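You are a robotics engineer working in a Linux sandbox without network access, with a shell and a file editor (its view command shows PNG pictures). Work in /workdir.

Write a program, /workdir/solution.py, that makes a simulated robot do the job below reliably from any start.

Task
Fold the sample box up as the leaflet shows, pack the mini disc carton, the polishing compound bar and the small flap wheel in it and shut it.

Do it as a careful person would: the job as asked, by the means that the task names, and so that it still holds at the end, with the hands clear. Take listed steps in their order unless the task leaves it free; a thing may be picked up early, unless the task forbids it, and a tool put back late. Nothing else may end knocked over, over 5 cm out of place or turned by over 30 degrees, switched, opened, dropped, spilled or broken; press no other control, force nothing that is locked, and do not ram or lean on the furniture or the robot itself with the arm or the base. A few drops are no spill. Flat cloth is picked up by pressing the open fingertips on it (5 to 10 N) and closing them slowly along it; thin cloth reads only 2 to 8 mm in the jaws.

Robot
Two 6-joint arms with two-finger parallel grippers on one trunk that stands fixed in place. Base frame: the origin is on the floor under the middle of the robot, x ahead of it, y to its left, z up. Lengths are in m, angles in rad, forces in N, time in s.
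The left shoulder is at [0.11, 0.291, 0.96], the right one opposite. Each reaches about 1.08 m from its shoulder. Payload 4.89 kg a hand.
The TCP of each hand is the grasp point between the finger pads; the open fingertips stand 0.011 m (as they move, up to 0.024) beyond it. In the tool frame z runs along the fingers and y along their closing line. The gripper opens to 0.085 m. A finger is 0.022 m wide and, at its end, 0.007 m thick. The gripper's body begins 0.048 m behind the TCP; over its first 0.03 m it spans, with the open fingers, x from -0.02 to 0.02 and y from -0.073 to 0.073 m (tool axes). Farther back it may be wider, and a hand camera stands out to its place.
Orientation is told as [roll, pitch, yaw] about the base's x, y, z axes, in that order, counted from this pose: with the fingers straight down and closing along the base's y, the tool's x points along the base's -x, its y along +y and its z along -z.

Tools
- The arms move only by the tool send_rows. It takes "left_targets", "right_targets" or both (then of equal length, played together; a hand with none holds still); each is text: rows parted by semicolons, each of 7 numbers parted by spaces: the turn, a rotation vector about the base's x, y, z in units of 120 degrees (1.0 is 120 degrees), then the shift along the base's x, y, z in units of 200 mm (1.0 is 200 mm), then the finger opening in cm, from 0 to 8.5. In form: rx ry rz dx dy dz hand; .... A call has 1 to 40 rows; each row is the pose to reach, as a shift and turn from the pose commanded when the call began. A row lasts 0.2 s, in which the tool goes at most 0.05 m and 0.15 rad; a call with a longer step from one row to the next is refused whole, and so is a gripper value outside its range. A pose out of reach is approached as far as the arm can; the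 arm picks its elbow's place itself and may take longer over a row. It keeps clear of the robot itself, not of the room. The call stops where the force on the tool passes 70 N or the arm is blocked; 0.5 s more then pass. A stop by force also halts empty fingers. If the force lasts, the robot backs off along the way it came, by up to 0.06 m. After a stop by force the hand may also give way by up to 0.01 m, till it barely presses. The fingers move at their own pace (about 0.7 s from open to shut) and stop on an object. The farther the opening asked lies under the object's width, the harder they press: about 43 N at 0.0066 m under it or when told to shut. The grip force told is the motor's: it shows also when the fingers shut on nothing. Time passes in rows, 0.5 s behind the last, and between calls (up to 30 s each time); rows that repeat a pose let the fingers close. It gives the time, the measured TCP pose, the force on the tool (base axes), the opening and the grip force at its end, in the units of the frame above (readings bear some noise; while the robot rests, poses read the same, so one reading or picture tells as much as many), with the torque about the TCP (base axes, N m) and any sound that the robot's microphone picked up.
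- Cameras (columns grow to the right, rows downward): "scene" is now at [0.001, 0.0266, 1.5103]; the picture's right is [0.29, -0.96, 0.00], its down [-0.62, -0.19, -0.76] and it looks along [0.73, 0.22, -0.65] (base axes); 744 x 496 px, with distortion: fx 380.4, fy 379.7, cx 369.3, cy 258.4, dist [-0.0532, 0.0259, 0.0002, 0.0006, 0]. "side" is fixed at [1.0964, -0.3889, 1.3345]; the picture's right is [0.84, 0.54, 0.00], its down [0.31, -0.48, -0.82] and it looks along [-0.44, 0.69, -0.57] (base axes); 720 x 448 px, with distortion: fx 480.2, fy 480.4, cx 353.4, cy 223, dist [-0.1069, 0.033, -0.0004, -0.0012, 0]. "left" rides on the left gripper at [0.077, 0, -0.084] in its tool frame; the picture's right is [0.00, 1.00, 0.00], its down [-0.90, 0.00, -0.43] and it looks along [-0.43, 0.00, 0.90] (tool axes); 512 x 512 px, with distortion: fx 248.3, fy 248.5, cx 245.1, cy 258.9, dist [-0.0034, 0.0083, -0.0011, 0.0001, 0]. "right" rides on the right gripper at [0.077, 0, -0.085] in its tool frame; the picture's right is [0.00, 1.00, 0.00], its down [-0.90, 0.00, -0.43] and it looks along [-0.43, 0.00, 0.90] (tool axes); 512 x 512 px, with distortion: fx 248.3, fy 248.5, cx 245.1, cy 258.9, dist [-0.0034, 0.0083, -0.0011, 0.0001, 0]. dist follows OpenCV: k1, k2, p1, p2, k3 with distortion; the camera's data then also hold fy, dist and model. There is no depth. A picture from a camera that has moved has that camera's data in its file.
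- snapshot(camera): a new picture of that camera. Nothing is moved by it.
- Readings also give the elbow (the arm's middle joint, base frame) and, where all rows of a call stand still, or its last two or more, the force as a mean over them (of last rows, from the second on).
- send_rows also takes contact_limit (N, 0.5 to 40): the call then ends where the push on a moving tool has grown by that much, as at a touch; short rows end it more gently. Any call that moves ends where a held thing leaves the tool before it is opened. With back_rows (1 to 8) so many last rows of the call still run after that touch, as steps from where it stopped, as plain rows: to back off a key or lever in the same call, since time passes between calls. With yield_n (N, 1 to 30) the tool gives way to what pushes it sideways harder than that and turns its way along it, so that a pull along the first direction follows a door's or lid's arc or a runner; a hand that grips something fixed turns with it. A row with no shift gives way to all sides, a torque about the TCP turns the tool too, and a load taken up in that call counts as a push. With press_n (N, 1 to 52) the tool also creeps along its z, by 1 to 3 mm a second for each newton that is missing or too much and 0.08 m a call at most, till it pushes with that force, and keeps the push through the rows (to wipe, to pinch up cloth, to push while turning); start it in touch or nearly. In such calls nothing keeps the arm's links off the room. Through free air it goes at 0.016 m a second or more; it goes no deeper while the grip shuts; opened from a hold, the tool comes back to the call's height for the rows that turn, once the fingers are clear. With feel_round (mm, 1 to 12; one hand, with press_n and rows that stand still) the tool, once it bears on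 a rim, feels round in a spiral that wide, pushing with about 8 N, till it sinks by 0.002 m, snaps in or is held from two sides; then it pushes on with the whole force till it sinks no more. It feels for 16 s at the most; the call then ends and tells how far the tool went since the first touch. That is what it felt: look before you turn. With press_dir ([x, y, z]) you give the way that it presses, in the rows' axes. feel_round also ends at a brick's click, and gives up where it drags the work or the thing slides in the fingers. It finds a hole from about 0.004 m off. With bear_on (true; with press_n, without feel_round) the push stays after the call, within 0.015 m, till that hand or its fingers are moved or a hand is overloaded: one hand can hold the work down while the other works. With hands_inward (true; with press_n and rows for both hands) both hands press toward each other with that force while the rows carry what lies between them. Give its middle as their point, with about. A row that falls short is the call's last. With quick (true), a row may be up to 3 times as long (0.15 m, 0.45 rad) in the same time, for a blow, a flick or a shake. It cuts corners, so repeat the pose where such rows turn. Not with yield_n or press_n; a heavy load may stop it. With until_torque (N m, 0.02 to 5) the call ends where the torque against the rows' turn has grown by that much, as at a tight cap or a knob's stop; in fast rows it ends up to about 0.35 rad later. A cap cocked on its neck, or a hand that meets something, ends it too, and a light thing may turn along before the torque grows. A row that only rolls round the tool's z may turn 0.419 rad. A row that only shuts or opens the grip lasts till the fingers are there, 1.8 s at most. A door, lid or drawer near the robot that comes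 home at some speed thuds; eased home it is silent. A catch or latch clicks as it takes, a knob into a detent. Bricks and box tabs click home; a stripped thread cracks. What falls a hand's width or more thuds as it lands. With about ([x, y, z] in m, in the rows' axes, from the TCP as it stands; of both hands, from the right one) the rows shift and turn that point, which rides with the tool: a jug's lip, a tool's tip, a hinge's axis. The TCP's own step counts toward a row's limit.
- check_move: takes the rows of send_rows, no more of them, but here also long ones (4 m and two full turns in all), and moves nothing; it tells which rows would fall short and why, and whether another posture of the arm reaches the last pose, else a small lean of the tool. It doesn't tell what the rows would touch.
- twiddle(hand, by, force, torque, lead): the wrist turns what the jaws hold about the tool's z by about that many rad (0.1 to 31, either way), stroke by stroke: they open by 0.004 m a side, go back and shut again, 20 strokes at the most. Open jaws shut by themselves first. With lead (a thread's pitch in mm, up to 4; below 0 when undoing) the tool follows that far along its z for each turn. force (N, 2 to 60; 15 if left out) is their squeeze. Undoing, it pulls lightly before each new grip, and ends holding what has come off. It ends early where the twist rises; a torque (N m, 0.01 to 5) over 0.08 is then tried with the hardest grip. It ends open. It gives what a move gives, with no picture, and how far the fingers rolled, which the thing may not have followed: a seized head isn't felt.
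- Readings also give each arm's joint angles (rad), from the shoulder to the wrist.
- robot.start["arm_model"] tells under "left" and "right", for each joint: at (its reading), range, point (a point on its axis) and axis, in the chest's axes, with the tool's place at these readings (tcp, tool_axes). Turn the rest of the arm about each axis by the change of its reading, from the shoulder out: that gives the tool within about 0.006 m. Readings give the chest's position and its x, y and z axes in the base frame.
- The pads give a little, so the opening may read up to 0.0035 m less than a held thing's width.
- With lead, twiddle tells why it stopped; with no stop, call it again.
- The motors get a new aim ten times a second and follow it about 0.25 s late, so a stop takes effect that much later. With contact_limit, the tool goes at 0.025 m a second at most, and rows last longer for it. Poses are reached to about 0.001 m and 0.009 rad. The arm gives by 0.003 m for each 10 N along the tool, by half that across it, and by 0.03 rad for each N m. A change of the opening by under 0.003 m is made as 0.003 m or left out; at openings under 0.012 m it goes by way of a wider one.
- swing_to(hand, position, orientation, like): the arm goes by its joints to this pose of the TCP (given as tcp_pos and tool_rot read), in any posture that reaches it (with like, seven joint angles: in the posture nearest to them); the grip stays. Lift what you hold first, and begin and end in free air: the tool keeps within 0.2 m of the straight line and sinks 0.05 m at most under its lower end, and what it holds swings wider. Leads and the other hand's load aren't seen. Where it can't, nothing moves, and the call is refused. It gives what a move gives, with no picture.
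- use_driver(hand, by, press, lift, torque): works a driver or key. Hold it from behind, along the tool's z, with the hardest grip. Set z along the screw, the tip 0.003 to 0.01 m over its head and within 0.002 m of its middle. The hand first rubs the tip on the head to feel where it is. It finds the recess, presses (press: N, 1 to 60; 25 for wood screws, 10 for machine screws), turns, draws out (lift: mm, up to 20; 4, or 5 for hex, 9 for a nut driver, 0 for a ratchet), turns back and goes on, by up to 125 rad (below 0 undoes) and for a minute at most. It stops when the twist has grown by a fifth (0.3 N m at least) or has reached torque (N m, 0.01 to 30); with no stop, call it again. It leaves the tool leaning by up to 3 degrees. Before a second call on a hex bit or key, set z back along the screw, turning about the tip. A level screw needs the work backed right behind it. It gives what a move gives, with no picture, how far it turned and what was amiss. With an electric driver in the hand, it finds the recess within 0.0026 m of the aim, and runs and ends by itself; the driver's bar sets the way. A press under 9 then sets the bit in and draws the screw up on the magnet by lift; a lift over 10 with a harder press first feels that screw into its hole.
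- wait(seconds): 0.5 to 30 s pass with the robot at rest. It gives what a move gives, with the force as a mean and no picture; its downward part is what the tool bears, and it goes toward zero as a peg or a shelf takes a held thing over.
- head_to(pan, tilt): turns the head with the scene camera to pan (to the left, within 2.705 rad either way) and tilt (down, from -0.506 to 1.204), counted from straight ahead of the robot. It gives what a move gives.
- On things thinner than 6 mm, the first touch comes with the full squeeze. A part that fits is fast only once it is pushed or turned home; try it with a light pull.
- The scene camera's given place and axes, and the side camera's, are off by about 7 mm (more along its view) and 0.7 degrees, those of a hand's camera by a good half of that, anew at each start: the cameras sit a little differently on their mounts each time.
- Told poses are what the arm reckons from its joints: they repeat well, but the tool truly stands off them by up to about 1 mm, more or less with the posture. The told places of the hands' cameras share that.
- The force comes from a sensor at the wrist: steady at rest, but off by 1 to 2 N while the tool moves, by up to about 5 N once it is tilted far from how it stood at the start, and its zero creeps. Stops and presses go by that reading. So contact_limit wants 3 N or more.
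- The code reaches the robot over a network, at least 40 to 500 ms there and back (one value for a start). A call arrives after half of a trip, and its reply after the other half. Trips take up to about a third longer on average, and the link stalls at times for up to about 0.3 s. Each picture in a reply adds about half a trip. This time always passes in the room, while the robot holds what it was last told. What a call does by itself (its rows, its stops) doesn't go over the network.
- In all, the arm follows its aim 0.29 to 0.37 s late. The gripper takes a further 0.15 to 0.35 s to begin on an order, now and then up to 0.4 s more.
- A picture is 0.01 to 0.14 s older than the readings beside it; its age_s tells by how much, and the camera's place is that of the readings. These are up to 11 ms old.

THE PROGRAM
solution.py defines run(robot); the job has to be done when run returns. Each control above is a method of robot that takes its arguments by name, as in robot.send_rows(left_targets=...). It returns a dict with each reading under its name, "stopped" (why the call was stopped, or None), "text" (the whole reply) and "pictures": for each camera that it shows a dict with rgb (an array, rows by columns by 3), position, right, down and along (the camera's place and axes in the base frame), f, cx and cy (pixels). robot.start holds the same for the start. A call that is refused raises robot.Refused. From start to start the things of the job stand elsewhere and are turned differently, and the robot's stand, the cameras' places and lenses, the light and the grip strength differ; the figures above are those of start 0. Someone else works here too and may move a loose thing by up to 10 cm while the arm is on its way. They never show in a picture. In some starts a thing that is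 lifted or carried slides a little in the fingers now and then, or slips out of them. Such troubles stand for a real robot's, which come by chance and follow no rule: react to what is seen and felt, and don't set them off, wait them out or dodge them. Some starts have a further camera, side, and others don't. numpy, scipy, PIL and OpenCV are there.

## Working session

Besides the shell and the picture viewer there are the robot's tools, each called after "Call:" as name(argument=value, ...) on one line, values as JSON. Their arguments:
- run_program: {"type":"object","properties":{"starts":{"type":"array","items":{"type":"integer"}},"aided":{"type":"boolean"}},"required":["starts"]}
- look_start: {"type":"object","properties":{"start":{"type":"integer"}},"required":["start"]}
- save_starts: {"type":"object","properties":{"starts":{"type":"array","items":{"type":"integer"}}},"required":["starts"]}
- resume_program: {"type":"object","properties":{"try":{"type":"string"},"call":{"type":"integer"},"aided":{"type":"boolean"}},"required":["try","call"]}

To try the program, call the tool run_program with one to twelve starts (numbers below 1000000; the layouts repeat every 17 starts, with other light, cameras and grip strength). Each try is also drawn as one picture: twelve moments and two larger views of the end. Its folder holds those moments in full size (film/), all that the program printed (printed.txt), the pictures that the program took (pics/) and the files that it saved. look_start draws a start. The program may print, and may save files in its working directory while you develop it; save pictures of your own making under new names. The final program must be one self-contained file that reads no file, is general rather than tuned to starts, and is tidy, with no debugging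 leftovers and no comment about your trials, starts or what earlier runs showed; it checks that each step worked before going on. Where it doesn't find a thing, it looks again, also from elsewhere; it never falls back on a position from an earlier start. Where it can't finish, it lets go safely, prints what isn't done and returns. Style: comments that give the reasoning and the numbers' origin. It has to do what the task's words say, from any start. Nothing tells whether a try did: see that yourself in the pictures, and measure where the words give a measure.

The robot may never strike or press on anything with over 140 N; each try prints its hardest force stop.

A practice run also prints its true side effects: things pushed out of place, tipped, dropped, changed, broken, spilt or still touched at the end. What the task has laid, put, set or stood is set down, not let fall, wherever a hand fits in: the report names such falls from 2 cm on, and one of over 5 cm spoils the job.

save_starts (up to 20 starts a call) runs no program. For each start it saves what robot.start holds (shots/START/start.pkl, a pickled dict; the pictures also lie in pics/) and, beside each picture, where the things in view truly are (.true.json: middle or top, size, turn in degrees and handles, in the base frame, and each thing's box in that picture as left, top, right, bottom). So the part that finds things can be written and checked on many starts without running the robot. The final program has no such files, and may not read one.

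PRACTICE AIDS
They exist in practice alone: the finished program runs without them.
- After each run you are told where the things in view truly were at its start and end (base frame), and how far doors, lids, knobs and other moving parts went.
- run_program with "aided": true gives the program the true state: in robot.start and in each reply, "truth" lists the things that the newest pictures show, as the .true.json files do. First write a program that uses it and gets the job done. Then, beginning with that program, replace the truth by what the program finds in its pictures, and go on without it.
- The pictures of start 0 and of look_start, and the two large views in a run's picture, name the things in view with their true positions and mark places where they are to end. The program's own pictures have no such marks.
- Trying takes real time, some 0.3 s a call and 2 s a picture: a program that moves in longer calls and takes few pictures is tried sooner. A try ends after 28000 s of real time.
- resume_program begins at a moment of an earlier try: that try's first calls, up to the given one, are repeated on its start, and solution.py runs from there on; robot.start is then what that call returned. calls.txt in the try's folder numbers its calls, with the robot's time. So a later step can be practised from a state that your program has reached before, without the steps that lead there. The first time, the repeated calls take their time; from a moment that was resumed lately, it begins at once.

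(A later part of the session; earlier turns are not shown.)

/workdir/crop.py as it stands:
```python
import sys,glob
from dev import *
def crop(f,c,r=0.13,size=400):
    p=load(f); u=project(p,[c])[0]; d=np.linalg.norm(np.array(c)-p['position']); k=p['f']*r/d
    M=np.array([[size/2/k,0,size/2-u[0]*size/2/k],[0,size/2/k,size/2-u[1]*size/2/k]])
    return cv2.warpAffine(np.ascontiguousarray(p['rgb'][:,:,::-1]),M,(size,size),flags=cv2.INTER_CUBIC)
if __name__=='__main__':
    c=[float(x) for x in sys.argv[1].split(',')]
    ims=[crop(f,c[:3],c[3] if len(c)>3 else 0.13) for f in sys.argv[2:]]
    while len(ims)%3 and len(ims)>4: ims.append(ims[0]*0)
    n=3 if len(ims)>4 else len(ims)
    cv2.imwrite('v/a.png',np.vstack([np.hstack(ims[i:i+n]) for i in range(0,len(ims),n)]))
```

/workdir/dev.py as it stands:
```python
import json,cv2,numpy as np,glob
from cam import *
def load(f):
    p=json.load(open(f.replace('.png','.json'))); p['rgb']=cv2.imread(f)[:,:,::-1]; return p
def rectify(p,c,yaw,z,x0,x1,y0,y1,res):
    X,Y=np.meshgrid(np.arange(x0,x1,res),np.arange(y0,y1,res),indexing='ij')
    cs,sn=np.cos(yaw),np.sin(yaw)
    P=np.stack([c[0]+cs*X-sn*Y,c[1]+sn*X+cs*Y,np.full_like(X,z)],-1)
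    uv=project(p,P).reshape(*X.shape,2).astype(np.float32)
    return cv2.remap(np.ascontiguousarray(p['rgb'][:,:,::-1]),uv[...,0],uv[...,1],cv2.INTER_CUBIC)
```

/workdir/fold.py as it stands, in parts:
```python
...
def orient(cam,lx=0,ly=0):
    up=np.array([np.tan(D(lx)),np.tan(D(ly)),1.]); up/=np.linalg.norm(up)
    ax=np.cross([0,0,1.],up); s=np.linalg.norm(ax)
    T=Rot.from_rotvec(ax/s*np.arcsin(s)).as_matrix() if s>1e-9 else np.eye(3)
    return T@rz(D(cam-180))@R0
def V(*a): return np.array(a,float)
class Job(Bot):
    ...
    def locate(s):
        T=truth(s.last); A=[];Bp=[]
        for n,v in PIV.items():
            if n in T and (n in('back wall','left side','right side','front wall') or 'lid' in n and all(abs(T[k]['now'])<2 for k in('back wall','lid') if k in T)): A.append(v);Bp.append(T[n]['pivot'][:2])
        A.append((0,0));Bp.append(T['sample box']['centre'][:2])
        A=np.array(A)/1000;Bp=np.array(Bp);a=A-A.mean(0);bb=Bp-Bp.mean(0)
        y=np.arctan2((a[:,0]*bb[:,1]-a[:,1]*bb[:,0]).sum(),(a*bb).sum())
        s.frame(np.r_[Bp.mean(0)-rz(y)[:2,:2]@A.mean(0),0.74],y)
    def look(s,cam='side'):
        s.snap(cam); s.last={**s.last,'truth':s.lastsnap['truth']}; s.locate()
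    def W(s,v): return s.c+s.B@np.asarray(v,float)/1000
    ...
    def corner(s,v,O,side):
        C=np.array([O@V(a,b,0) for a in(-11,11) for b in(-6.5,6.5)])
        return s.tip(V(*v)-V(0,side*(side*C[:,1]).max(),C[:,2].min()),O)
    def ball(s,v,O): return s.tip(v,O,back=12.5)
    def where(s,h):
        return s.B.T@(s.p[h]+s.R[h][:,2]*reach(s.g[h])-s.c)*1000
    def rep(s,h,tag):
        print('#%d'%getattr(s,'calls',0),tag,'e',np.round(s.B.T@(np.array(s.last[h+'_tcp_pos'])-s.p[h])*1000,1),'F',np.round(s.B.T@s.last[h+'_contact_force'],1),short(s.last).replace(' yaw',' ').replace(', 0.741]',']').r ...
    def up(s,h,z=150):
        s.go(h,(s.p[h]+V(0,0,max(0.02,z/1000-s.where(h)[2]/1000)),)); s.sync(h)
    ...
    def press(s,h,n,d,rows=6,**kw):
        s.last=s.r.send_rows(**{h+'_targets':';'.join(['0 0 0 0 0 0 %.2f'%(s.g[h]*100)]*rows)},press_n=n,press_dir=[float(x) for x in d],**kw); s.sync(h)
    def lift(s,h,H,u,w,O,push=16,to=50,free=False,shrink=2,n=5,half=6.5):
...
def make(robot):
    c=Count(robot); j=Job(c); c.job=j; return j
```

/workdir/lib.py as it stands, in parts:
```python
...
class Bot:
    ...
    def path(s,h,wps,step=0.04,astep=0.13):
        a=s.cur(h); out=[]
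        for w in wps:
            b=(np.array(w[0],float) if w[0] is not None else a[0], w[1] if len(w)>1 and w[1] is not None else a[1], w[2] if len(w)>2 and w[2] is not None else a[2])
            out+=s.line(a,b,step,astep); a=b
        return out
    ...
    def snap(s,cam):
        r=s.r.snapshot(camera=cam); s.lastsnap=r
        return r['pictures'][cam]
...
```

Call:
resume_program(try="039_start13", call=213, aided=true)

```text
start 13: the program ran to its end; ended at 572 s after 20 calls; force stops 0; side effects: none; picture: runs/040_start13/film.png
truly, at the start (base frame, m): sample box middle [0.73, -0.069, 0.741], turned -3.0 degrees; mini disc carton middle [0.683, -0.404, 0.75], turned 58.0 degrees; sample box inside top [0.73, -0.067, 0.743], turned -3.0 degrees; polishing compound bar middle [0.845, -0.463, 0.75], turned -105.0 degrees; small flap wheel middle [0.89, -0.325, 0.75], turned -159.0 degrees; sample box left back ear middle [0.619, 0.048, 0.741], turned to 0.0 degrees (shut 90.0, open 0.0); sample box left lid wing middle [0.635, 0.159, 0.741], turned to 0.0 degrees (shut 90.0, open 0.0); sample box back wall middle [0.736, 0.043, 0.741], turned to -0.0 degrees (shut 90.0, open 0.0); sample box lid middle [0.741, 0.15, 0.741], turned to 0.0 degrees (shut 90.0, open 0.0); sample box left side middle [0.613, -0.063, 0.741], turned to 0.0 degrees (shut 90.0, open 0.0); sample box right back ear middle [0.853, 0.037, 0.741], turned to 0.0 degrees (shut 90.0, open 0.0); sample box lid flap middle [0.747, 0.252, 0.741], turned to 0.0 degrees (shut 90.0, open 0.0); sample box right lid wing middle [0.848, 0.148, 0.741], turned to 0.0 degrees (shut 90.0, open 0.0); sample box left front ear middle [0.608, -0.176, 0.741], turned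 to -0.0 degrees (shut 90.0, open 0.0); sample box right side middle [0.847, -0.075, 0.741], turned to 0.0 degrees (shut 90.0, open 0.0); sample box front wall middle [0.725, -0.181, 0.741], turned to -0.0 degrees (shut 90.0, open 0.0)
truly, at the end (base frame, m): sample box middle [0.668, 0.11, 0.742], turned -5.0 degrees; mini disc carton middle [0.683, -0.404, 0.75], turned 58.0 degrees; sample box inside top [0.668, 0.112, 0.743], turned -5.0 degrees; polishing compound bar middle [0.845, -0.463, 0.75], turned -105.0 degrees; small flap wheel middle [0.89, -0.325, 0.75], turned -159.0 degrees; sample box lid flap middle [0.694, 0.407, 0.762], turned to 97.5 degrees (shut 90.0, open 0.0); sample box left lid wing middle [0.603, 0.339, 0.761], turned to 96.4 degrees (shut 90.0, open 0.0); sample box lid middle [0.687, 0.329, 0.741], turned to 0.0 degrees (shut 90.0, open 0.0); sample box right lid wing middle [0.771, 0.325, 0.761], turned to 99.0 degrees (shut 90.0, open 0.0); sample box wall top middle [0.661, 0.027, 0.792], turned to 93.9 degrees (shut 90.0, open 0.0); sample box left front ear middle [0.599, 0.033, 0.766], turned to 89.6 degrees (shut 90.0, open 0.0); sample box front wall middle [0.66, 0.024, 0.767], turned to 89.5 degrees (shut 90.0, open 0.0); sample box left back ear middle [0.613, 0.199, 0.766], turned to 89.9 degrees (shut 90.0, open 0.0); sample box back wall middle [0.678, 0.222, 0.742], turned to -0.0 degrees (shut 90.0, open 0.0); sample box inner wall middle [0.661, 0.031, 0.767], turned to 85.3 degrees (shut 90.0, open 0.0); sample box right back ear middle [0.738, 0.189, 0.766], turned to 87.4 degrees (shut 90.0, open 0.0)
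truly, parts that move: sample box left back ear turns from 90 (shut) to 0 (open) degrees: 0 at the start, 0 to 90.1 on the way, 89.9 at the end; sample box left lid wing turns from 90 (shut) to 0 (open) degrees: 0 at the start, 0 to 162 on the way, 96.4 at the end; sample box back wall turns from 90 (shut) to 0 (open) degrees: -0 at the start, -0.2 to 0.1 on the way, -0 at the end; sample box lid turns from 90 (shut) to 0 (open) degrees: 0 at the start, -0.1 to 0.2 on the way, 0 at the end; sample box left side turns from 90 (shut) to 0 (open) degrees: 0 at the start, 0 to 91.5 on the way, 91.4 at the end; sample box right back ear turns from 90 (shut) to 0 (open) degrees: 0 at the start, 0 to 87.6 on the way, 87.4 at the end; sample box lid flap turns from 90 (shut) to 0 (open) degrees: 0 at the start, 0 to 163.5 on the way, 97.5 at the end; sample box right lid wing turns from 90 (shut) to 0 (open) degrees: 0 at the start, 0 to 166.2 on the way, 99 at the end
#8 lift r=37.9 z0=-2.0 F0=[-12.8   4.    2. ] e [-0.6  0.6  1.9] F [-15.3   7.3   8.2] [0.68, 0.112, 0.742]  -1.0 llw=44 lf=98 rlw=99 
#12 over e [-1.  -0.   0.8] F [-4.4 -1.8  5.8] [0.672, 0.109, 0.742]  -5.0 llw=162 lf=98 rlw=99 
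#14 rest e [0. 0. 0.] F [ 0.7 -0.9  0.8] [0.672, 0.109, 0.742]  -5.0 llw=96 lf=98 rlw=99
```

```bash
cd /workdir
cat >> stages.py <<'E'
def holdfront(j,n=20):
    O=orient(270,-15,-15); h=Rr
    j.go(h,j.corner((0,-83,130),O,1),j.corner((0,-83,62),O,1)); j.go(h,j.corner((0,-83,40),O,1),contact_limit=5,step=0.002)
    j.press(h,n,V(0,0,-1),10,bear_on=True); j.rep(h,'holdfront %s'%j.where(h).round(1))
def lidpt(j,b,a,r=140):
    g=D(b+a); v=V(0,86.5+51.2*np.cos(D(b))+r*np.cos(g)+14.4*np.sin(g),1.35+51.2*np.sin(D(b))+r*np.sin(g)-14.4*np.cos(g))
    return j.ball(v,orient(180,0,np.interp(b+a,[60,120],[35,10])))
def shut(j):
    holdfront(j); j.locate(); h=L
    j.lift(h,(0,86.5),(0,1),215.5,orient(180),push=12,to=45,n=12,shrink=5); j.rep(h,'rest')
    j.go(h,j.ball((0,330,100),orient(180,0,35)),j.ball((0,320,25),orient(180,0,35)),lidpt(j,5,6),step=0.02)
    j.go(h,*[lidpt(j,b,14) for b in range(10,91,10)],step=0.02); j.rep(h,'up')
    for a in(30,45,55,62,68,72,76,80,84,88,92):
        j.go(h,lidpt(j,90,a),step=0.01); j.rep(h,str(a))
        if a in(55,76): j.snap('side')
    j.last=j.r.wait(seconds=8); j.rep(h,'dwell')
    j.go(h,lidpt(j,90,80),step=0.005); j.rep(h,'80')
    j.up(h,200); j.rep(h,'off'); j.snap('side')
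E
cat > solution.py <<'E'
import sys; sys.path.insert(0,'/workdir')
from stages import *
def run(robot):
    j=make(robot); j.look(); HIDE.extend(['front ear','side','inner','front','top']); j.g[L]=j.g[Rr]=0
    shut(j)
E
```

```text
(no output)
```

Call:
resume_program(try="040_start13", call=233, aided=true)

```text
start 13: the program ran to its end; ended at 630 s after 28 calls; force stops 0; side effects: sample box front is still touched; sample box roll is still touched; picture: runs/041_start13/film.png
truly, at the start (base frame, m): sample box middle [0.73, -0.069, 0.741], turned -3.0 degrees; mini disc carton middle [0.683, -0.404, 0.75], turned 58.0 degrees; sample box inside top [0.73, -0.067, 0.743], turned -3.0 degrees; polishing compound bar middle [0.845, -0.463, 0.75], turned -105.0 degrees; small flap wheel middle [0.89, -0.325, 0.75], turned -159.0 degrees; sample box left back ear middle [0.619, 0.048, 0.741], turned to 0.0 degrees (shut 90.0, open 0.0); sample box left lid wing middle [0.635, 0.159, 0.741], turned to 0.0 degrees (shut 90.0, open 0.0); sample box back wall middle [0.736, 0.043, 0.741], turned to -0.0 degrees (shut 90.0, open 0.0); sample box lid middle [0.741, 0.15, 0.741], turned to 0.0 degrees (shut 90.0, open 0.0); sample box left side middle [0.613, -0.063, 0.741], turned to 0.0 degrees (shut 90.0, open 0.0); sample box right back ear middle [0.853, 0.037, 0.741], turned to 0.0 degrees (shut 90.0, open 0.0); sample box lid flap middle [0.747, 0.252, 0.741], turned to 0.0 degrees (shut 90.0, open 0.0); sample box right lid wing middle [0.848, 0.148, 0.741], turned to 0.0 degrees (shut 90.0, open 0.0); sample box left front ear middle [0.608, -0.176, 0.741], turned to -0.0 degrees (shut 90.0, open 0.0); sample box right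 side middle [0.847, -0.075, 0.741], turned to 0.0 degrees (shut 90.0, open 0.0); sample box front wall middle [0.725, -0.181, 0.741], turned to -0.0 degrees (shut 90.0, open 0.0)
truly, at the end (base frame, m): sample box middle [0.669, 0.111, 0.742], turned -5.0 degrees; mini disc carton middle [0.683, -0.404, 0.75], turned 58.0 degrees; sample box inside top [0.669, 0.112, 0.743], turned -5.0 degrees; polishing compound bar middle [0.845, -0.463, 0.75], turned -105.0 degrees; small flap wheel middle [0.89, -0.325, 0.75], turned -159.0 degrees; sample box wall top middle [0.662, 0.028, 0.792], turned to 93.8 degrees (shut 90.0, open 0.0); sample box front wall middle [0.661, 0.024, 0.767], turned to 89.7 degrees (shut 90.0, open 0.0); sample box inner wall middle [0.662, 0.031, 0.767], turned to 85.3 degrees (shut 90.0, open 0.0); sample box left front ear middle [0.6, 0.033, 0.766], turned to 89.6 degrees (shut 90.0, open 0.0); sample box left side middle [0.578, 0.118, 0.767], turned to 91.3 degrees (shut 90.0, open 0.0); sample box right side middle [0.76, 0.103, 0.767], turned to 91.3 degrees (shut 90.0, open 0.0); sample box left back ear middle [0.614, 0.199, 0.766], turned to 89.9 degrees (shut 90.0, open 0.0); sample box right back ear middle [0.738, 0.189, 0.766], turned to 87.4 degrees (shut 90.0, open 0.0); sample box back wall middle [0.679, 0.222, 0.742], turned to -0.1 degrees (shut 90.0, open 0.0); sample box lid middle [0.688, 0.329, 0.741], turned to 0.1 degrees (shut 90.0, open 0.0); sample box left lid wing middle [0.604, 0.34, 0.761], turned to 96.4 degrees (shut 90.0, open 0.0)
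truly, parts that move: sample box left back ear turns from 90 (shut) to 0 (open) degrees: 0 at the start, 0 to 89.9 on the way, 89.9 at the end; sample box left lid wing turns from 90 (shut) to 0 (open) degrees: 0 at the start, 0 to 162 on the way, 96.4 at the end; sample box back wall turns from 90 (shut) to 0 (open) degrees: -0 at the start, -0.2 to -0 on the way, -0.1 at the end; sample box lid turns from 90 (shut) to 0 (open) degrees: 0 at the start, 0 to 0.2 on the way, 0.1 at the end; sample box left side turns from 90 (shut) to 0 (open) degrees: 0 at the start, 0 to 91.4 on the way, 91.3 at the end; sample box right back ear turns from 90 (shut) to 0 (open) degrees: 0 at the start, 0 to 87.4 on the way, 87.4 at the end; sample box lid flap turns from 90 (shut) to 0 (open) degrees: 0 at the start, 0 to 169.7 on the way, 169.7 at the end; sample box right lid wing turns from 90 (shut) to 0 (open) degrees: 0 at the start, 0 to 99 on the way, 99 at the end
#4 holdfront [  0.5 -93.1  51.3] e [0. 0. 0.] F [-4.  -2.3 20.8] [0.668, 0.11, 0.742]  -5.0 lbe=90 llw=96 lf=98 rbe=87 
#8 lift r=210.3 z0=3.7 F0=[-0.1  7.4  2.2] e [-0.2 -2.9 -0.9] F [ 0.2 -0.1  0.6] [0.668, 0.11, 0.742]  -5.0 lbe=90 llw=96 lf=98 rlw=99 
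#9 rest e [0. 0. 0.] F [ 0.  -0.5  0.5] [0.668, 0.11, 0.742]  -5.0 lbe=90 llw=96 lf=98 rlw=99 
#11 up e [ 0.1 -0.7  0.4] F [ 0.4 -0.5  0.6] [0.669, 0.11, 0.742]  -5.0 lbe=90 llw=96 rbe=87 
#12 30 e [-0.3  0.2  0.8] F [ 0.3 -0.5  0.7] [0.669, 0.11, 0.742]  -5.0 lbe=90 llw=96 rbe=87 
#13 45 e [-0.2  0.8  0.2] F [ 0.3 -0.3  0.8] [0.669, 0.11, 0.742]  -5.0 lbe=90 llw=96 rbe=87 
#14 55 e [-0.7  0.9  0.6] F [ 0.4 -0.1  0.9] [0.669, 0.11, 0.742]  -5.0 lbe=90 llw=96 rbe=87 
#16 62 e [-0.8  0.2 -0. ] F [ 0.5 -0.5  1. ] [0.669, 0.11, 0.742]  -5.0 lbe=90 llw=96 rbe=87 
#17 68 e [-0.3  0.6  0.2] F [ 0.2 -0.4  1.2] [0.669, 0.11, 0.742]  -5.0 lbe=90 llw=96 rbe=87 
#18 72 e [-0.8  0.4  0.5] F [ 0.3 -0.4  0.9] [0.669, 0.11, 0.742]  -5.0 lbe=90 llw=96 rbe=87 
#19 76 e [-0.2  0.6  0.4] F [ 0.1 -0.5  0.9] [0.669, 0.11, 0.742]  -5.0 lbe=90 llw=96 rbe=87 
#21 80 e [-0.3  0.4  0.5] F [ 0.7 -0.5  1.3] [0.669, 0.11, 0.742]  -5.0 lbe=90 llw=96 rbe=87 
#22 84 e [0.2 0.6 0.8] F [ 0.7 -0.4  1.3] [0.669, 0.11, 0.742]  -5.0 lbe=90 llw=96 rbe=87 
#23 88 e [-0.4  0.8  0. ] F [ 0.4 -1.   1.3] [0.669, 0.11, 0.742]  -5.0 lbe=90 llw=96 rbe=87 
#24 92 e [-0.7  0.9  1.1] F [0.2 0.8 2.2] [0.669, 0.11, 0.742]  -5.0 lbe=90 llw=96 rbe=87 
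#25 dwell e [-0.1  0.8  0.7] F [0.  0.8 1.5] [0.669, 0.11, 0.742]  -5.0 lbe=90 llw=96 rbe=87 
#26 80 e [-0.2  0.2 -0.1] F [ 0.6 -0.8 -0.1] [0.669, 0.11, 0.742]  -5.0 lbe=90 llw=96 rbe=87 
#27 off e [0. 0. 0.] F [ 0.4 -0.6  0.1] [0.669, 0.111, 0.742]  -5.0 lbe=90 llw=96 rbe=87
```

```bash
cd /workdir; python3 crop.py 0.68,0.3,0.765,0.2 $(ls runs/041_start13/pics/*side.png | tail -4)
```

```text
(no output)
```

View /workdir/v/a.png

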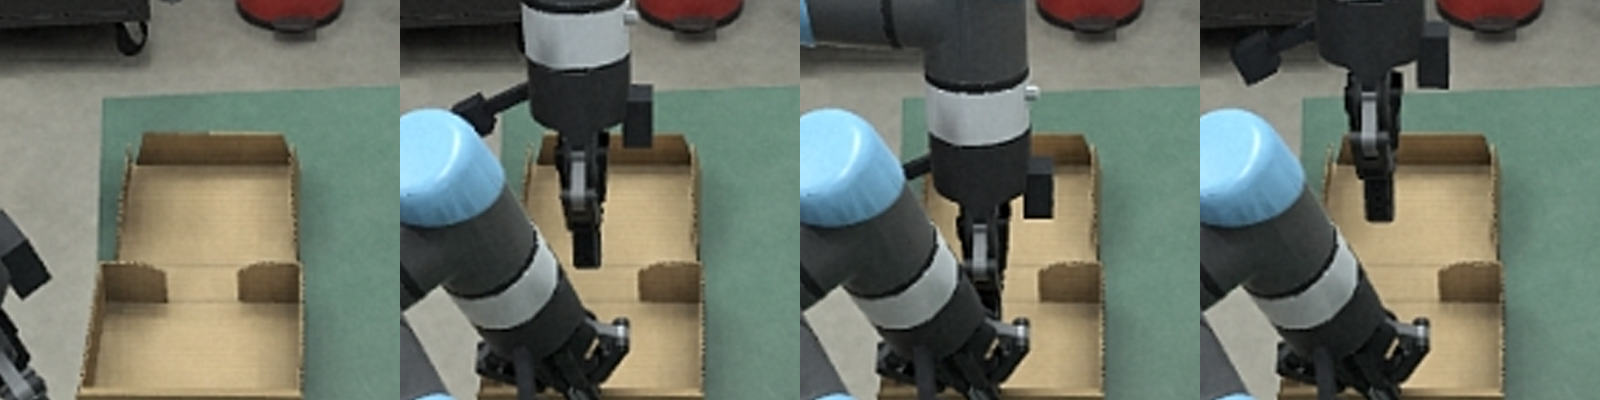

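```bash
cd /workdir; python3 - <<'E'
s=open('/workdir/stages.py').read()
s=s.replace("215.5,orient(180),push=12,to=45,n=12,shrink=5)","215.5,orient(90),push=12,to=45,n=12,shrink=5,half=11)")
s=s.replace("j.go(h,j.ball((0,330,100),orient(180,0,35)),j.ball((0,320,25),orient(180,0,35)),lidpt(j,5,6),step=0.02)","j.go(h,j.ball((0,335,100),orient(180,0,35)),j.ball((0,330,25),orient(180,0,35)),lidpt(j,8,6),step=0.02)")
open('/workdir/stages.py','w').write(s)
E
```

```text
(no output)
```

Call:
resume_program(try="040_start13", call=233, aided=true)

```text
start 13: the program ran to its end; ended at 631 s after 28 calls; force stops 0; side effects: sample box front is still touched; sample box roll is still touched; picture: runs/042_start13/film.png
truly, at the start (base frame, m): sample box middle [0.73, -0.069, 0.741], turned -3.0 degrees; mini disc carton middle [0.683, -0.404, 0.75], turned 58.0 degrees; sample box inside top [0.73, -0.067, 0.743], turned -3.0 degrees; polishing compound bar middle [0.845, -0.463, 0.75], turned -105.0 degrees; small flap wheel middle [0.89, -0.325, 0.75], turned -159.0 degrees; sample box left back ear middle [0.619, 0.048, 0.741], turned to 0.0 degrees (shut 90.0, open 0.0); sample box left lid wing middle [0.635, 0.159, 0.741], turned to 0.0 degrees (shut 90.0, open 0.0); sample box back wall middle [0.736, 0.043, 0.741], turned to -0.0 degrees (shut 90.0, open 0.0); sample box lid middle [0.741, 0.15, 0.741], turned to 0.0 degrees (shut 90.0, open 0.0); sample box left side middle [0.613, -0.063, 0.741], turned to 0.0 degrees (shut 90.0, open 0.0); sample box right back ear middle [0.853, 0.037, 0.741], turned to 0.0 degrees (shut 90.0, open 0.0); sample box lid flap middle [0.747, 0.252, 0.741], turned to 0.0 degrees (shut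 90.0, open 0.0); sample box right lid wing middle [0.848, 0.148, 0.741], turned to 0.0 degrees (shut 90.0, open 0.0); sample box left front ear middle [0.608, -0.176, 0.741], turned to -0.0 degrees (shut 90.0, open 0.0); sample box right side middle [0.847, -0.075, 0.741], turned to 0.0 degrees (shut 90.0, open 0.0); sample box front wall middle [0.725, -0.181, 0.741], turned to -0.0 degrees (shut 90.0, open 0.0)
truly, at the end (base frame, m): sample box middle [0.669, 0.096, 0.741], turned -5.0 degrees; mini disc carton middle [0.683, -0.404, 0.75], turned 58.0 degrees; sample box inside top [0.669, 0.098, 0.743], turned -5.0 degrees; polishing compound bar middle [0.845, -0.463, 0.75], turned -105.0 degrees; small flap wheel middle [0.89, -0.325, 0.75], turned -159.0 degrees; sample box wall top middle [0.662, 0.014, 0.792], turned to 93.8 degrees (shut 90.0, open 0.0); sample box front wall middle [0.661, 0.01, 0.767], turned to 90.5 degrees (shut 90.0, open 0.0); sample box inner wall middle [0.662, 0.017, 0.767], turned to 85.4 degrees (shut 90.0, open 0.0); sample box left side middle [0.579, 0.105, 0.767], turned to 91.3 degrees (shut 90.0, open 0.0); sample box right side middle [0.76, 0.088, 0.767], turned to 91.2 degrees (shut 90.0, open 0.0); sample box left back ear middle [0.614, 0.185, 0.766], turned to 89.8 degrees (shut 90.0, open 0.0); sample box right back ear middle [0.739, 0.175, 0.766], turned to 87.3 degrees (shut 90.0, open 0.0); sample box back wall middle [0.679, 0.208, 0.742], turned to -0.0 degrees (shut 90.0, open 0.0); sample box lid middle [0.688, 0.308, 0.774], turned to 23.4 degrees (shut 90.0, open 0.0); sample box left lid wing middle [0.603, 0.311, 0.793], turned to 96.3 degrees (shut 90.0, open 0.0); sample box right lid wing middle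 [0.771, 0.296, 0.793], turned to 98.9 degrees (shut 90.0, open 0.0)
truly, parts that move: sample box left back ear turns from 90 (shut) to 0 (open) degrees: 0 at the start, 0 to 89.9 on the way, 89.8 at the end; sample box left lid wing turns from 90 (shut) to 0 (open) degrees: 0 at the start, 0 to 96.4 on the way, 96.3 at the end; sample box back wall turns from 90 (shut) to 0 (open) degrees: -0 at the start, -0.1 to -0 on the way, -0 at the end; sample box lid turns from 90 (shut) to 0 (open) degrees: 0 at the start, 0 to 39.3 on the way, 23.4 at the end; sample box left side turns from 90 (shut) to 0 (open) degrees: 0 at the start, 0 to 91.4 on the way, 91.3 at the end; sample box right back ear turns from 90 (shut) to 0 (open) degrees: 0 at the start, 0 to 87.4 on the way, 87.3 at the end; sample box lid flap turns from 90 (shut) to 0 (open) degrees: 0 at the start, 0 to 108.8 on the way, 108.8 at the end; sample box right lid wing turns from 90 (shut) to 0 (open) degrees: 0 at the start, 0 to 99 on the way, 98.9 at the end
#4 holdfront [  0.6 -93.   51.3] e [0. 0. 0.] F [-3.7 -2.2 20.4] [0.668, 0.11]  -5.0 lbe=90 llw=96 lf=98 rbe=87 
#8 lift r=213.2 z0=-0.1 F0=[ 0.1 11.3  1.1] e [-0.1 -3.3 -0.5] F [0.2 1.6 0.1] [0.669, 0.107]  -5.0 lbe=90 llw=96 lid=39 lf=98 rbe=87 rlw=99 
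#9 rest e [0. 0. 0.] F [-0.3 -0.4  0.1] [0.669, 0.108, 0.742]  -5.0 lbe=90 llw=96 lid=9 lf=97 rbe=87 rlw=99 
#11 up e [ 0.1 -0.2  0.7] F [ 0.6 -0.6  0.7] [0.669, 0.095]  -5.0 lbe=90 llw=96 lid=23 rbe=87 rlw=99 
#12 30 e [ 0.2 -0.6  0.4] F [ 0.2 -0.2  0.7] [0.669, 0.095]  -5.0 lbe=90 llw=96 lid=23 rbe=87 rlw=99 
#13 45 e [ 0.2 -0.1 -0.3] F [ 0.1 -0.1  1. ] [0.669, 0.095]  -5.0 lbe=90 llw=96 lid=23 rbe=87 rlw=99 
#14 55 e [-0.2  0.   0.3] F [ 0.2 -0.3  1. ] [0.669, 0.096]  -5.0 lbe=90 llw=96 lid=23 rbe=87 rlw=99 
#16 62 e [ 0.4 -0.2  0.2] F [ 0.3 -0.3  1. ] [0.669, 0.096]  -5.0 lbe=90 llw=96 lid=23 rbe=87 rlw=99 
#17 68 e [ 0.1 -0.4  0.2] F [ 0.3 -0.1  0.9] [0.669, 0.096]  -5.0 lbe=90 llw=96 lid=23 rbe=87 rlw=99 
#18 72 e [ 0.2 -0.4  0.2] F [ 0.2 -0.5  0.8] [0.669, 0.096]  -5.0 lbe=90 llw=96 lid=23 rbe=87 rlw=99 
#19 76 e [ 0.5 -0.1  0.6] F [ 0.6 -0.5  0.9] [0.669, 0.096]  -5.0 lbe=90 llw=96 lid=23 rbe=87 rlw=99 
#21 80 e [ 0.1 -0.1  0.6] F [ 1.7 -1.   1.8] [0.669, 0.096]  -5.0 lbe=90 llw=96 lid=23 rbe=87 rlw=99 
#22 84 e [-0.1 -0.2  1. ] F [3.1 0.1 2.9] [0.669, 0.096]  -5.0 lbe=90 llw=96 lid=23 rbe=87 rlw=99 
#23 88 e [ 0.  -0.   0.4] F [ 0.3 -0.9  1.1] [0.669, 0.096]  -5.0 lbe=90 llw=96 lid=23 rbe=87 rlw=99 
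#24 92 e [0.2 0.5 1.1] F [-0.4  2.4  2.6] [0.669, 0.096, 0.742]  -5.0 lbe=90 llw=96 lid=23 rbe=87 rlw=99 
#25 dwell e [0.3 0.5 1. ] F [-0.1  2.1  2.4] [0.669, 0.096, 0.742]  -5.0 lbe=90 llw=96 lid=23 rbe=87 rlw=99 
#26 80 e [ 0.1 -0.6  0.1] F [ 2.  -0.6 -0.9] [0.669, 0.096]  -5.0 lbe=90 llw=96 lid=23 rbe=87 rlw=99 
#27 off e [0. 0. 0.] F [ 0.1 -0.5 -0.1] [0.669, 0.096]  -5.0 lbe=90 llw=96 lid=23 rbe=87 rlw=99
```

```bash
cd /workdir
cat >> stages.py <<'E'
def flappose(j,b,a,f,g):
    H=V(0,86.5+51.2*np.cos(D(b))+162.8*np.cos(D(b+a)),1.35+51.2*np.sin(D(b))+162.8*np.sin(D(b+a)))
    t=b+a+f; up=V(0,np.cos(D(t)),np.sin(D(t)))
    return (j.W(H+up*38),j.B@rx(D(t-90))@orient(180),g)
def shut(j):
    holdfront(j); j.locate(); h=L
    p=flappose(j,0,0,96,0.03)
    j.go(h,(p[0]+V(0,0,0.08),p[1],0.03),p,step=0.03); j.go(h,flappose(j,0,0,96,0)); j.rep(h,'pinch %s'%j.last['left_grip_width'])
    j.go(h,*[flappose(j,b,min(b*2,10),96-b*0.35,0) for b in range(5,51,5)],step=0.03); j.rep(h,'raised')
    p=flappose(j,50,10,96-17.5,0.03); j.go(h,p); j.go(h,(p[0]-p[1][:,2]*0.04,)); j.rep(h,'rest')
    j.go(h,j.ball((0,335,200),orient(180,0,10)),j.ball((0,335,100),orient(180,0,35)),j.ball((0,320,35),orient(180,0,35)),lidpt(j,12,6),step=0.03)
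    j.go(h,*[lidpt(j,b,14) for b in range(20,91,10)],step=0.02); j.rep(h,'up')
    for a in(30,45,55,62,68,72,76,80,84,88,92):
        j.go(h,lidpt(j,90,a),step=0.01); j.rep(h,str(a))
        if a in(55,76): j.snap('side')
    j.last=j.r.wait(seconds=8); j.rep(h,'dwell')
    j.go(h,lidpt(j,90,80),step=0.005); j.rep(h,'80')
    j.up(h,200); j.rep(h,'off'); j.snap('side')
E
```

```text
(no output)
```

Call:
resume_program(try="040_start13", call=233, aided=true)

```text
start 13: the program ran to its end; ended at 627 s after 28 calls; force stops 0; side effects: sample box front is still touched; sample box roll is still touched; picture: runs/043_start13/film.png
truly, at the start (base frame, m): sample box middle [0.73, -0.069, 0.741], turned -3.0 degrees; mini disc carton middle [0.683, -0.404, 0.75], turned 58.0 degrees; sample box inside top [0.73, -0.067, 0.743], turned -3.0 degrees; polishing compound bar middle [0.845, -0.463, 0.75], turned -105.0 degrees; small flap wheel middle [0.89, -0.325, 0.75], turned -159.0 degrees; sample box left back ear middle [0.619, 0.048, 0.741], turned to 0.0 degrees (shut 90.0, open 0.0); sample box left lid wing middle [0.635, 0.159, 0.741], turned to 0.0 degrees (shut 90.0, open 0.0); sample box back wall middle [0.736, 0.043, 0.741], turned to -0.0 degrees (shut 90.0, open 0.0); sample box lid middle [0.741, 0.15, 0.741], turned to 0.0 degrees (shut 90.0, open 0.0); sample box left side middle [0.613, -0.063, 0.741], turned to 0.0 degrees (shut 90.0, open 0.0); sample box right back ear middle [0.853, 0.037, 0.741], turned to 0.0 degrees (shut 90.0, open 0.0); sample box lid flap middle [0.747, 0.252, 0.741], turned to 0.0 degrees (shut 90.0, open 0.0); sample box right lid wing middle [0.848, 0.148, 0.741], turned to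 0.0 degrees (shut 90.0, open 0.0); sample box left front ear middle [0.608, -0.176, 0.741], turned to -0.0 degrees (shut 90.0, open 0.0); sample box right side middle [0.847, -0.075, 0.741], turned to 0.0 degrees (shut 90.0, open 0.0); sample box front wall middle [0.725, -0.181, 0.741], turned to -0.0 degrees (shut 90.0, open 0.0)
truly, at the end (base frame, m): sample box middle [0.669, 0.109, 0.741], turned -5.0 degrees; mini disc carton middle [0.683, -0.404, 0.75], turned 58.0 degrees; sample box inside top [0.669, 0.11, 0.743], turned -5.0 degrees; polishing compound bar middle [0.845, -0.463, 0.75], turned -105.0 degrees; small flap wheel middle [0.89, -0.325, 0.75], turned -159.0 degrees; sample box wall top middle [0.662, 0.026, 0.792], turned to 93.8 degrees (shut 90.0, open 0.0); sample box front wall middle [0.662, 0.022, 0.767], turned to 90.5 degrees (shut 90.0, open 0.0); sample box inner wall middle [0.662, 0.03, 0.767], turned to 85.4 degrees (shut 90.0, open 0.0); sample box left side middle [0.579, 0.116, 0.767], turned to 91.3 degrees (shut 90.0, open 0.0); sample box right side middle [0.76, 0.101, 0.767], turned to 91.2 degrees (shut 90.0, open 0.0); sample box left back ear middle [0.614, 0.197, 0.766], turned to 89.8 degrees (shut 90.0, open 0.0); sample box right back ear middle [0.739, 0.187, 0.766], turned to 87.8 degrees (shut 90.0, open 0.0); sample box back wall middle [0.679, 0.22, 0.744], turned to 6.6 degrees (shut 90.0, open 0.0); sample box lid middle [0.688, 0.326, 0.752], turned to -3.1 degrees (shut 90.0, open 0.0); sample box left lid wing middle [0.604, 0.336, 0.772], turned to 96.4 degrees (shut 90.0, open 0.0); sample box right lid wing middle [0.772, 0.321, 0.772], turned to 98.9 degrees (shut 90.0, open 0.0)
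truly, parts that move: sample box left back ear turns from 90 (shut) to 0 (open) degrees: 0 at the start, 0 to 89.9 on the way, 89.8 at the end; sample box left lid wing turns from 90 (shut) to 0 (open) degrees: 0 at the start, 0 to 96.4 on the way, 96.4 at the end; sample box back wall turns from 90 (shut) to 0 (open) degrees: -0 at the start, -0.1 to 46 on the way, 6.6 at the end; sample box lid turns from 90 (shut) to 0 (open) degrees: 0 at the start, -3.5 to 14.7 on the way, -3.1 at the end; sample box left side turns from 90 (shut) to 0 (open) degrees: 0 at the start, 0 to 91.4 on the way, 91.3 at the end; sample box right back ear turns from 90 (shut) to 0 (open) degrees: 0 at the start, 0 to 87.9 on the way, 87.8 at the end; sample box lid flap turns from 90 (shut) to 0 (open) degrees: 0 at the start, 0 to 138.7 on the way, 138.7 at the end; sample box right lid wing turns from 90 (shut) to 0 (open) degrees: 0 at the start, 0 to 99 on the way, 98.9 at the end
#4 holdfront [  0.6 -93.8  51.3] e [0. 0. 0.] F [-3.1 -1.3 20.5] [0.668, 0.11, 0.742]  -5.0 lbe=90 llw=96 lf=98 rbe=87 
#6 pinch 0.0028 e [-0.5  0.2  0.7] F [-2.7  0.4  4.6] [0.668, 0.11, 0.742]  -5.0 lbe=90 llw=96 lf=96 rlw=99 
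#7 raised e [-0.5  0.4 -0.4] F [-0.5  2.9  0.1] [0.668, 0.11, 0.742]  -5.0 bw=46 lbe=90 llw=96 lid=15 lf=78 rlw=99 
#9 rest e [-0.3 -0.2 -0.4] F [-1.7  1.3 -0.5] [0.669, 0.11]  -5.0 bw=8 lbe=90 llw=96 lid=-3 rbe=88 rlw=99 
#11 up e [-0.  -0.3 -0.6] F [ 0.6 -0.6  0.6] [0.669, 0.108]  -5.0 bw=7 lbe=90 llw=96 lid=-3 rbe=88 rlw=99 
#12 30 e [-0.5 -0.  -1.1] F [-0.  -0.6  0.6] [0.669, 0.108]  -5.0 bw=7 lbe=90 llw=96 lid=-3 rbe=88 rlw=99 
#13 45 e [-0.4  0.1 -0.6] F [ 0.4 -0.3  0.7] [0.669, 0.108]  -5.0 bw=7 lbe=90 llw=96 lid=-3 rbe=88 rlw=99 
#14 55 e [-0.4  0.4  0.3] F [ 0.4 -0.2  0.7] [0.669, 0.108]  -5.0 bw=7 lbe=90 llw=96 lid=-3 rbe=88 rlw=99 
#16 62 e [-0.2  0.3  0.3] F [-0.6 -0.2  0.7] [0.669, 0.108]  -5.0 bw=7 lbe=90 llw=96 lid=-3 rbe=88 rlw=99 
#17 68 e [-0.7  1.  -0.1] F [ 0.1 -0.7  1.1] [0.669, 0.108]  -5.0 bw=7 lbe=90 llw=96 lid=-3 rbe=88 rlw=99 
#18 72 e [-0.3  0.6  0. ] F [ 0.5 -0.4  1. ] [0.669, 0.108]  -5.0 bw=7 lbe=90 llw=96 lid=-3 rbe=88 rlw=99 
#19 76 e [-0.1  0.8  0.8] F [ 1.3 -0.2  1.5] [0.669, 0.108]  -5.0 bw=7 lbe=90 llw=96 lid=-3 rbe=88 rlw=99 
#21 80 e [0.3 0.7 0.6] F [ 1.5 -0.4  2. ] [0.669, 0.108]  -5.0 bw=7 lbe=90 llw=96 lid=-3 rbe=88 rlw=99 
#22 84 e [-0.4  0.8  1.2] F [2.5 0.1 2.3] [0.669, 0.108]  -5.0 bw=7 lbe=90 llw=96 lid=-3 rbe=88 rlw=99 
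#23 88 e [-0.6  0.7  0. ] F [ 0.2 -0.3  0.5] [0.669, 0.108]  -5.0 bw=7 lbe=90 llw=96 lid=-3 rbe=88 rlw=99 
#24 92 e [-0.2  0.5  0.5] F [ 0.5 -0.3  1. ] [0.669, 0.108]  -5.0 bw=7 lbe=90 llw=96 lid=-3 rbe=88 rlw=99 
#25 dwell e [-0.2  0.6  0.3] F [0.3 0.  1.1] [0.669, 0.108]  -5.0 bw=7 lbe=90 llw=96 lid=-3 rbe=88 rlw=99 
#26 80 e [ 0.2  1.  -0.2] F [ 1.8 -0.7 -0.8] [0.669, 0.108]  -5.0 bw=7 lbe=90 llw=96 lid=-3 rbe=88 rlw=99 
#27 off e [0. 0. 0.] F [ 0.4 -0.4  0.2] [0.669, 0.109]  -5.0 bw=7 lbe=90 llw=96 lid=-3 rbe=88 rlw=99
```

```bash
cd /workdir; ls; wc -l *.py
```

```text
__pycache__
cam.py
crop.py
dev.py
fold.py
geo.py
kin.py
lib.py
montage.py
opt.py
opt2.py
opt3.py
pics
runs
shots
solution.py
stages.py
start0
t1.py
tview.py
v
   16 cam.py
   12 crop.py
   10 dev.py
  111 fold.py
   96 geo.py
   45 kin.py
   79 lib.py
   17 montage.py
   61 opt.py
   14 opt2.py
   14 opt3.py
    5 solution.py
  130 stages.py
    5 t1.py
   11 tview.py
  626 total
```

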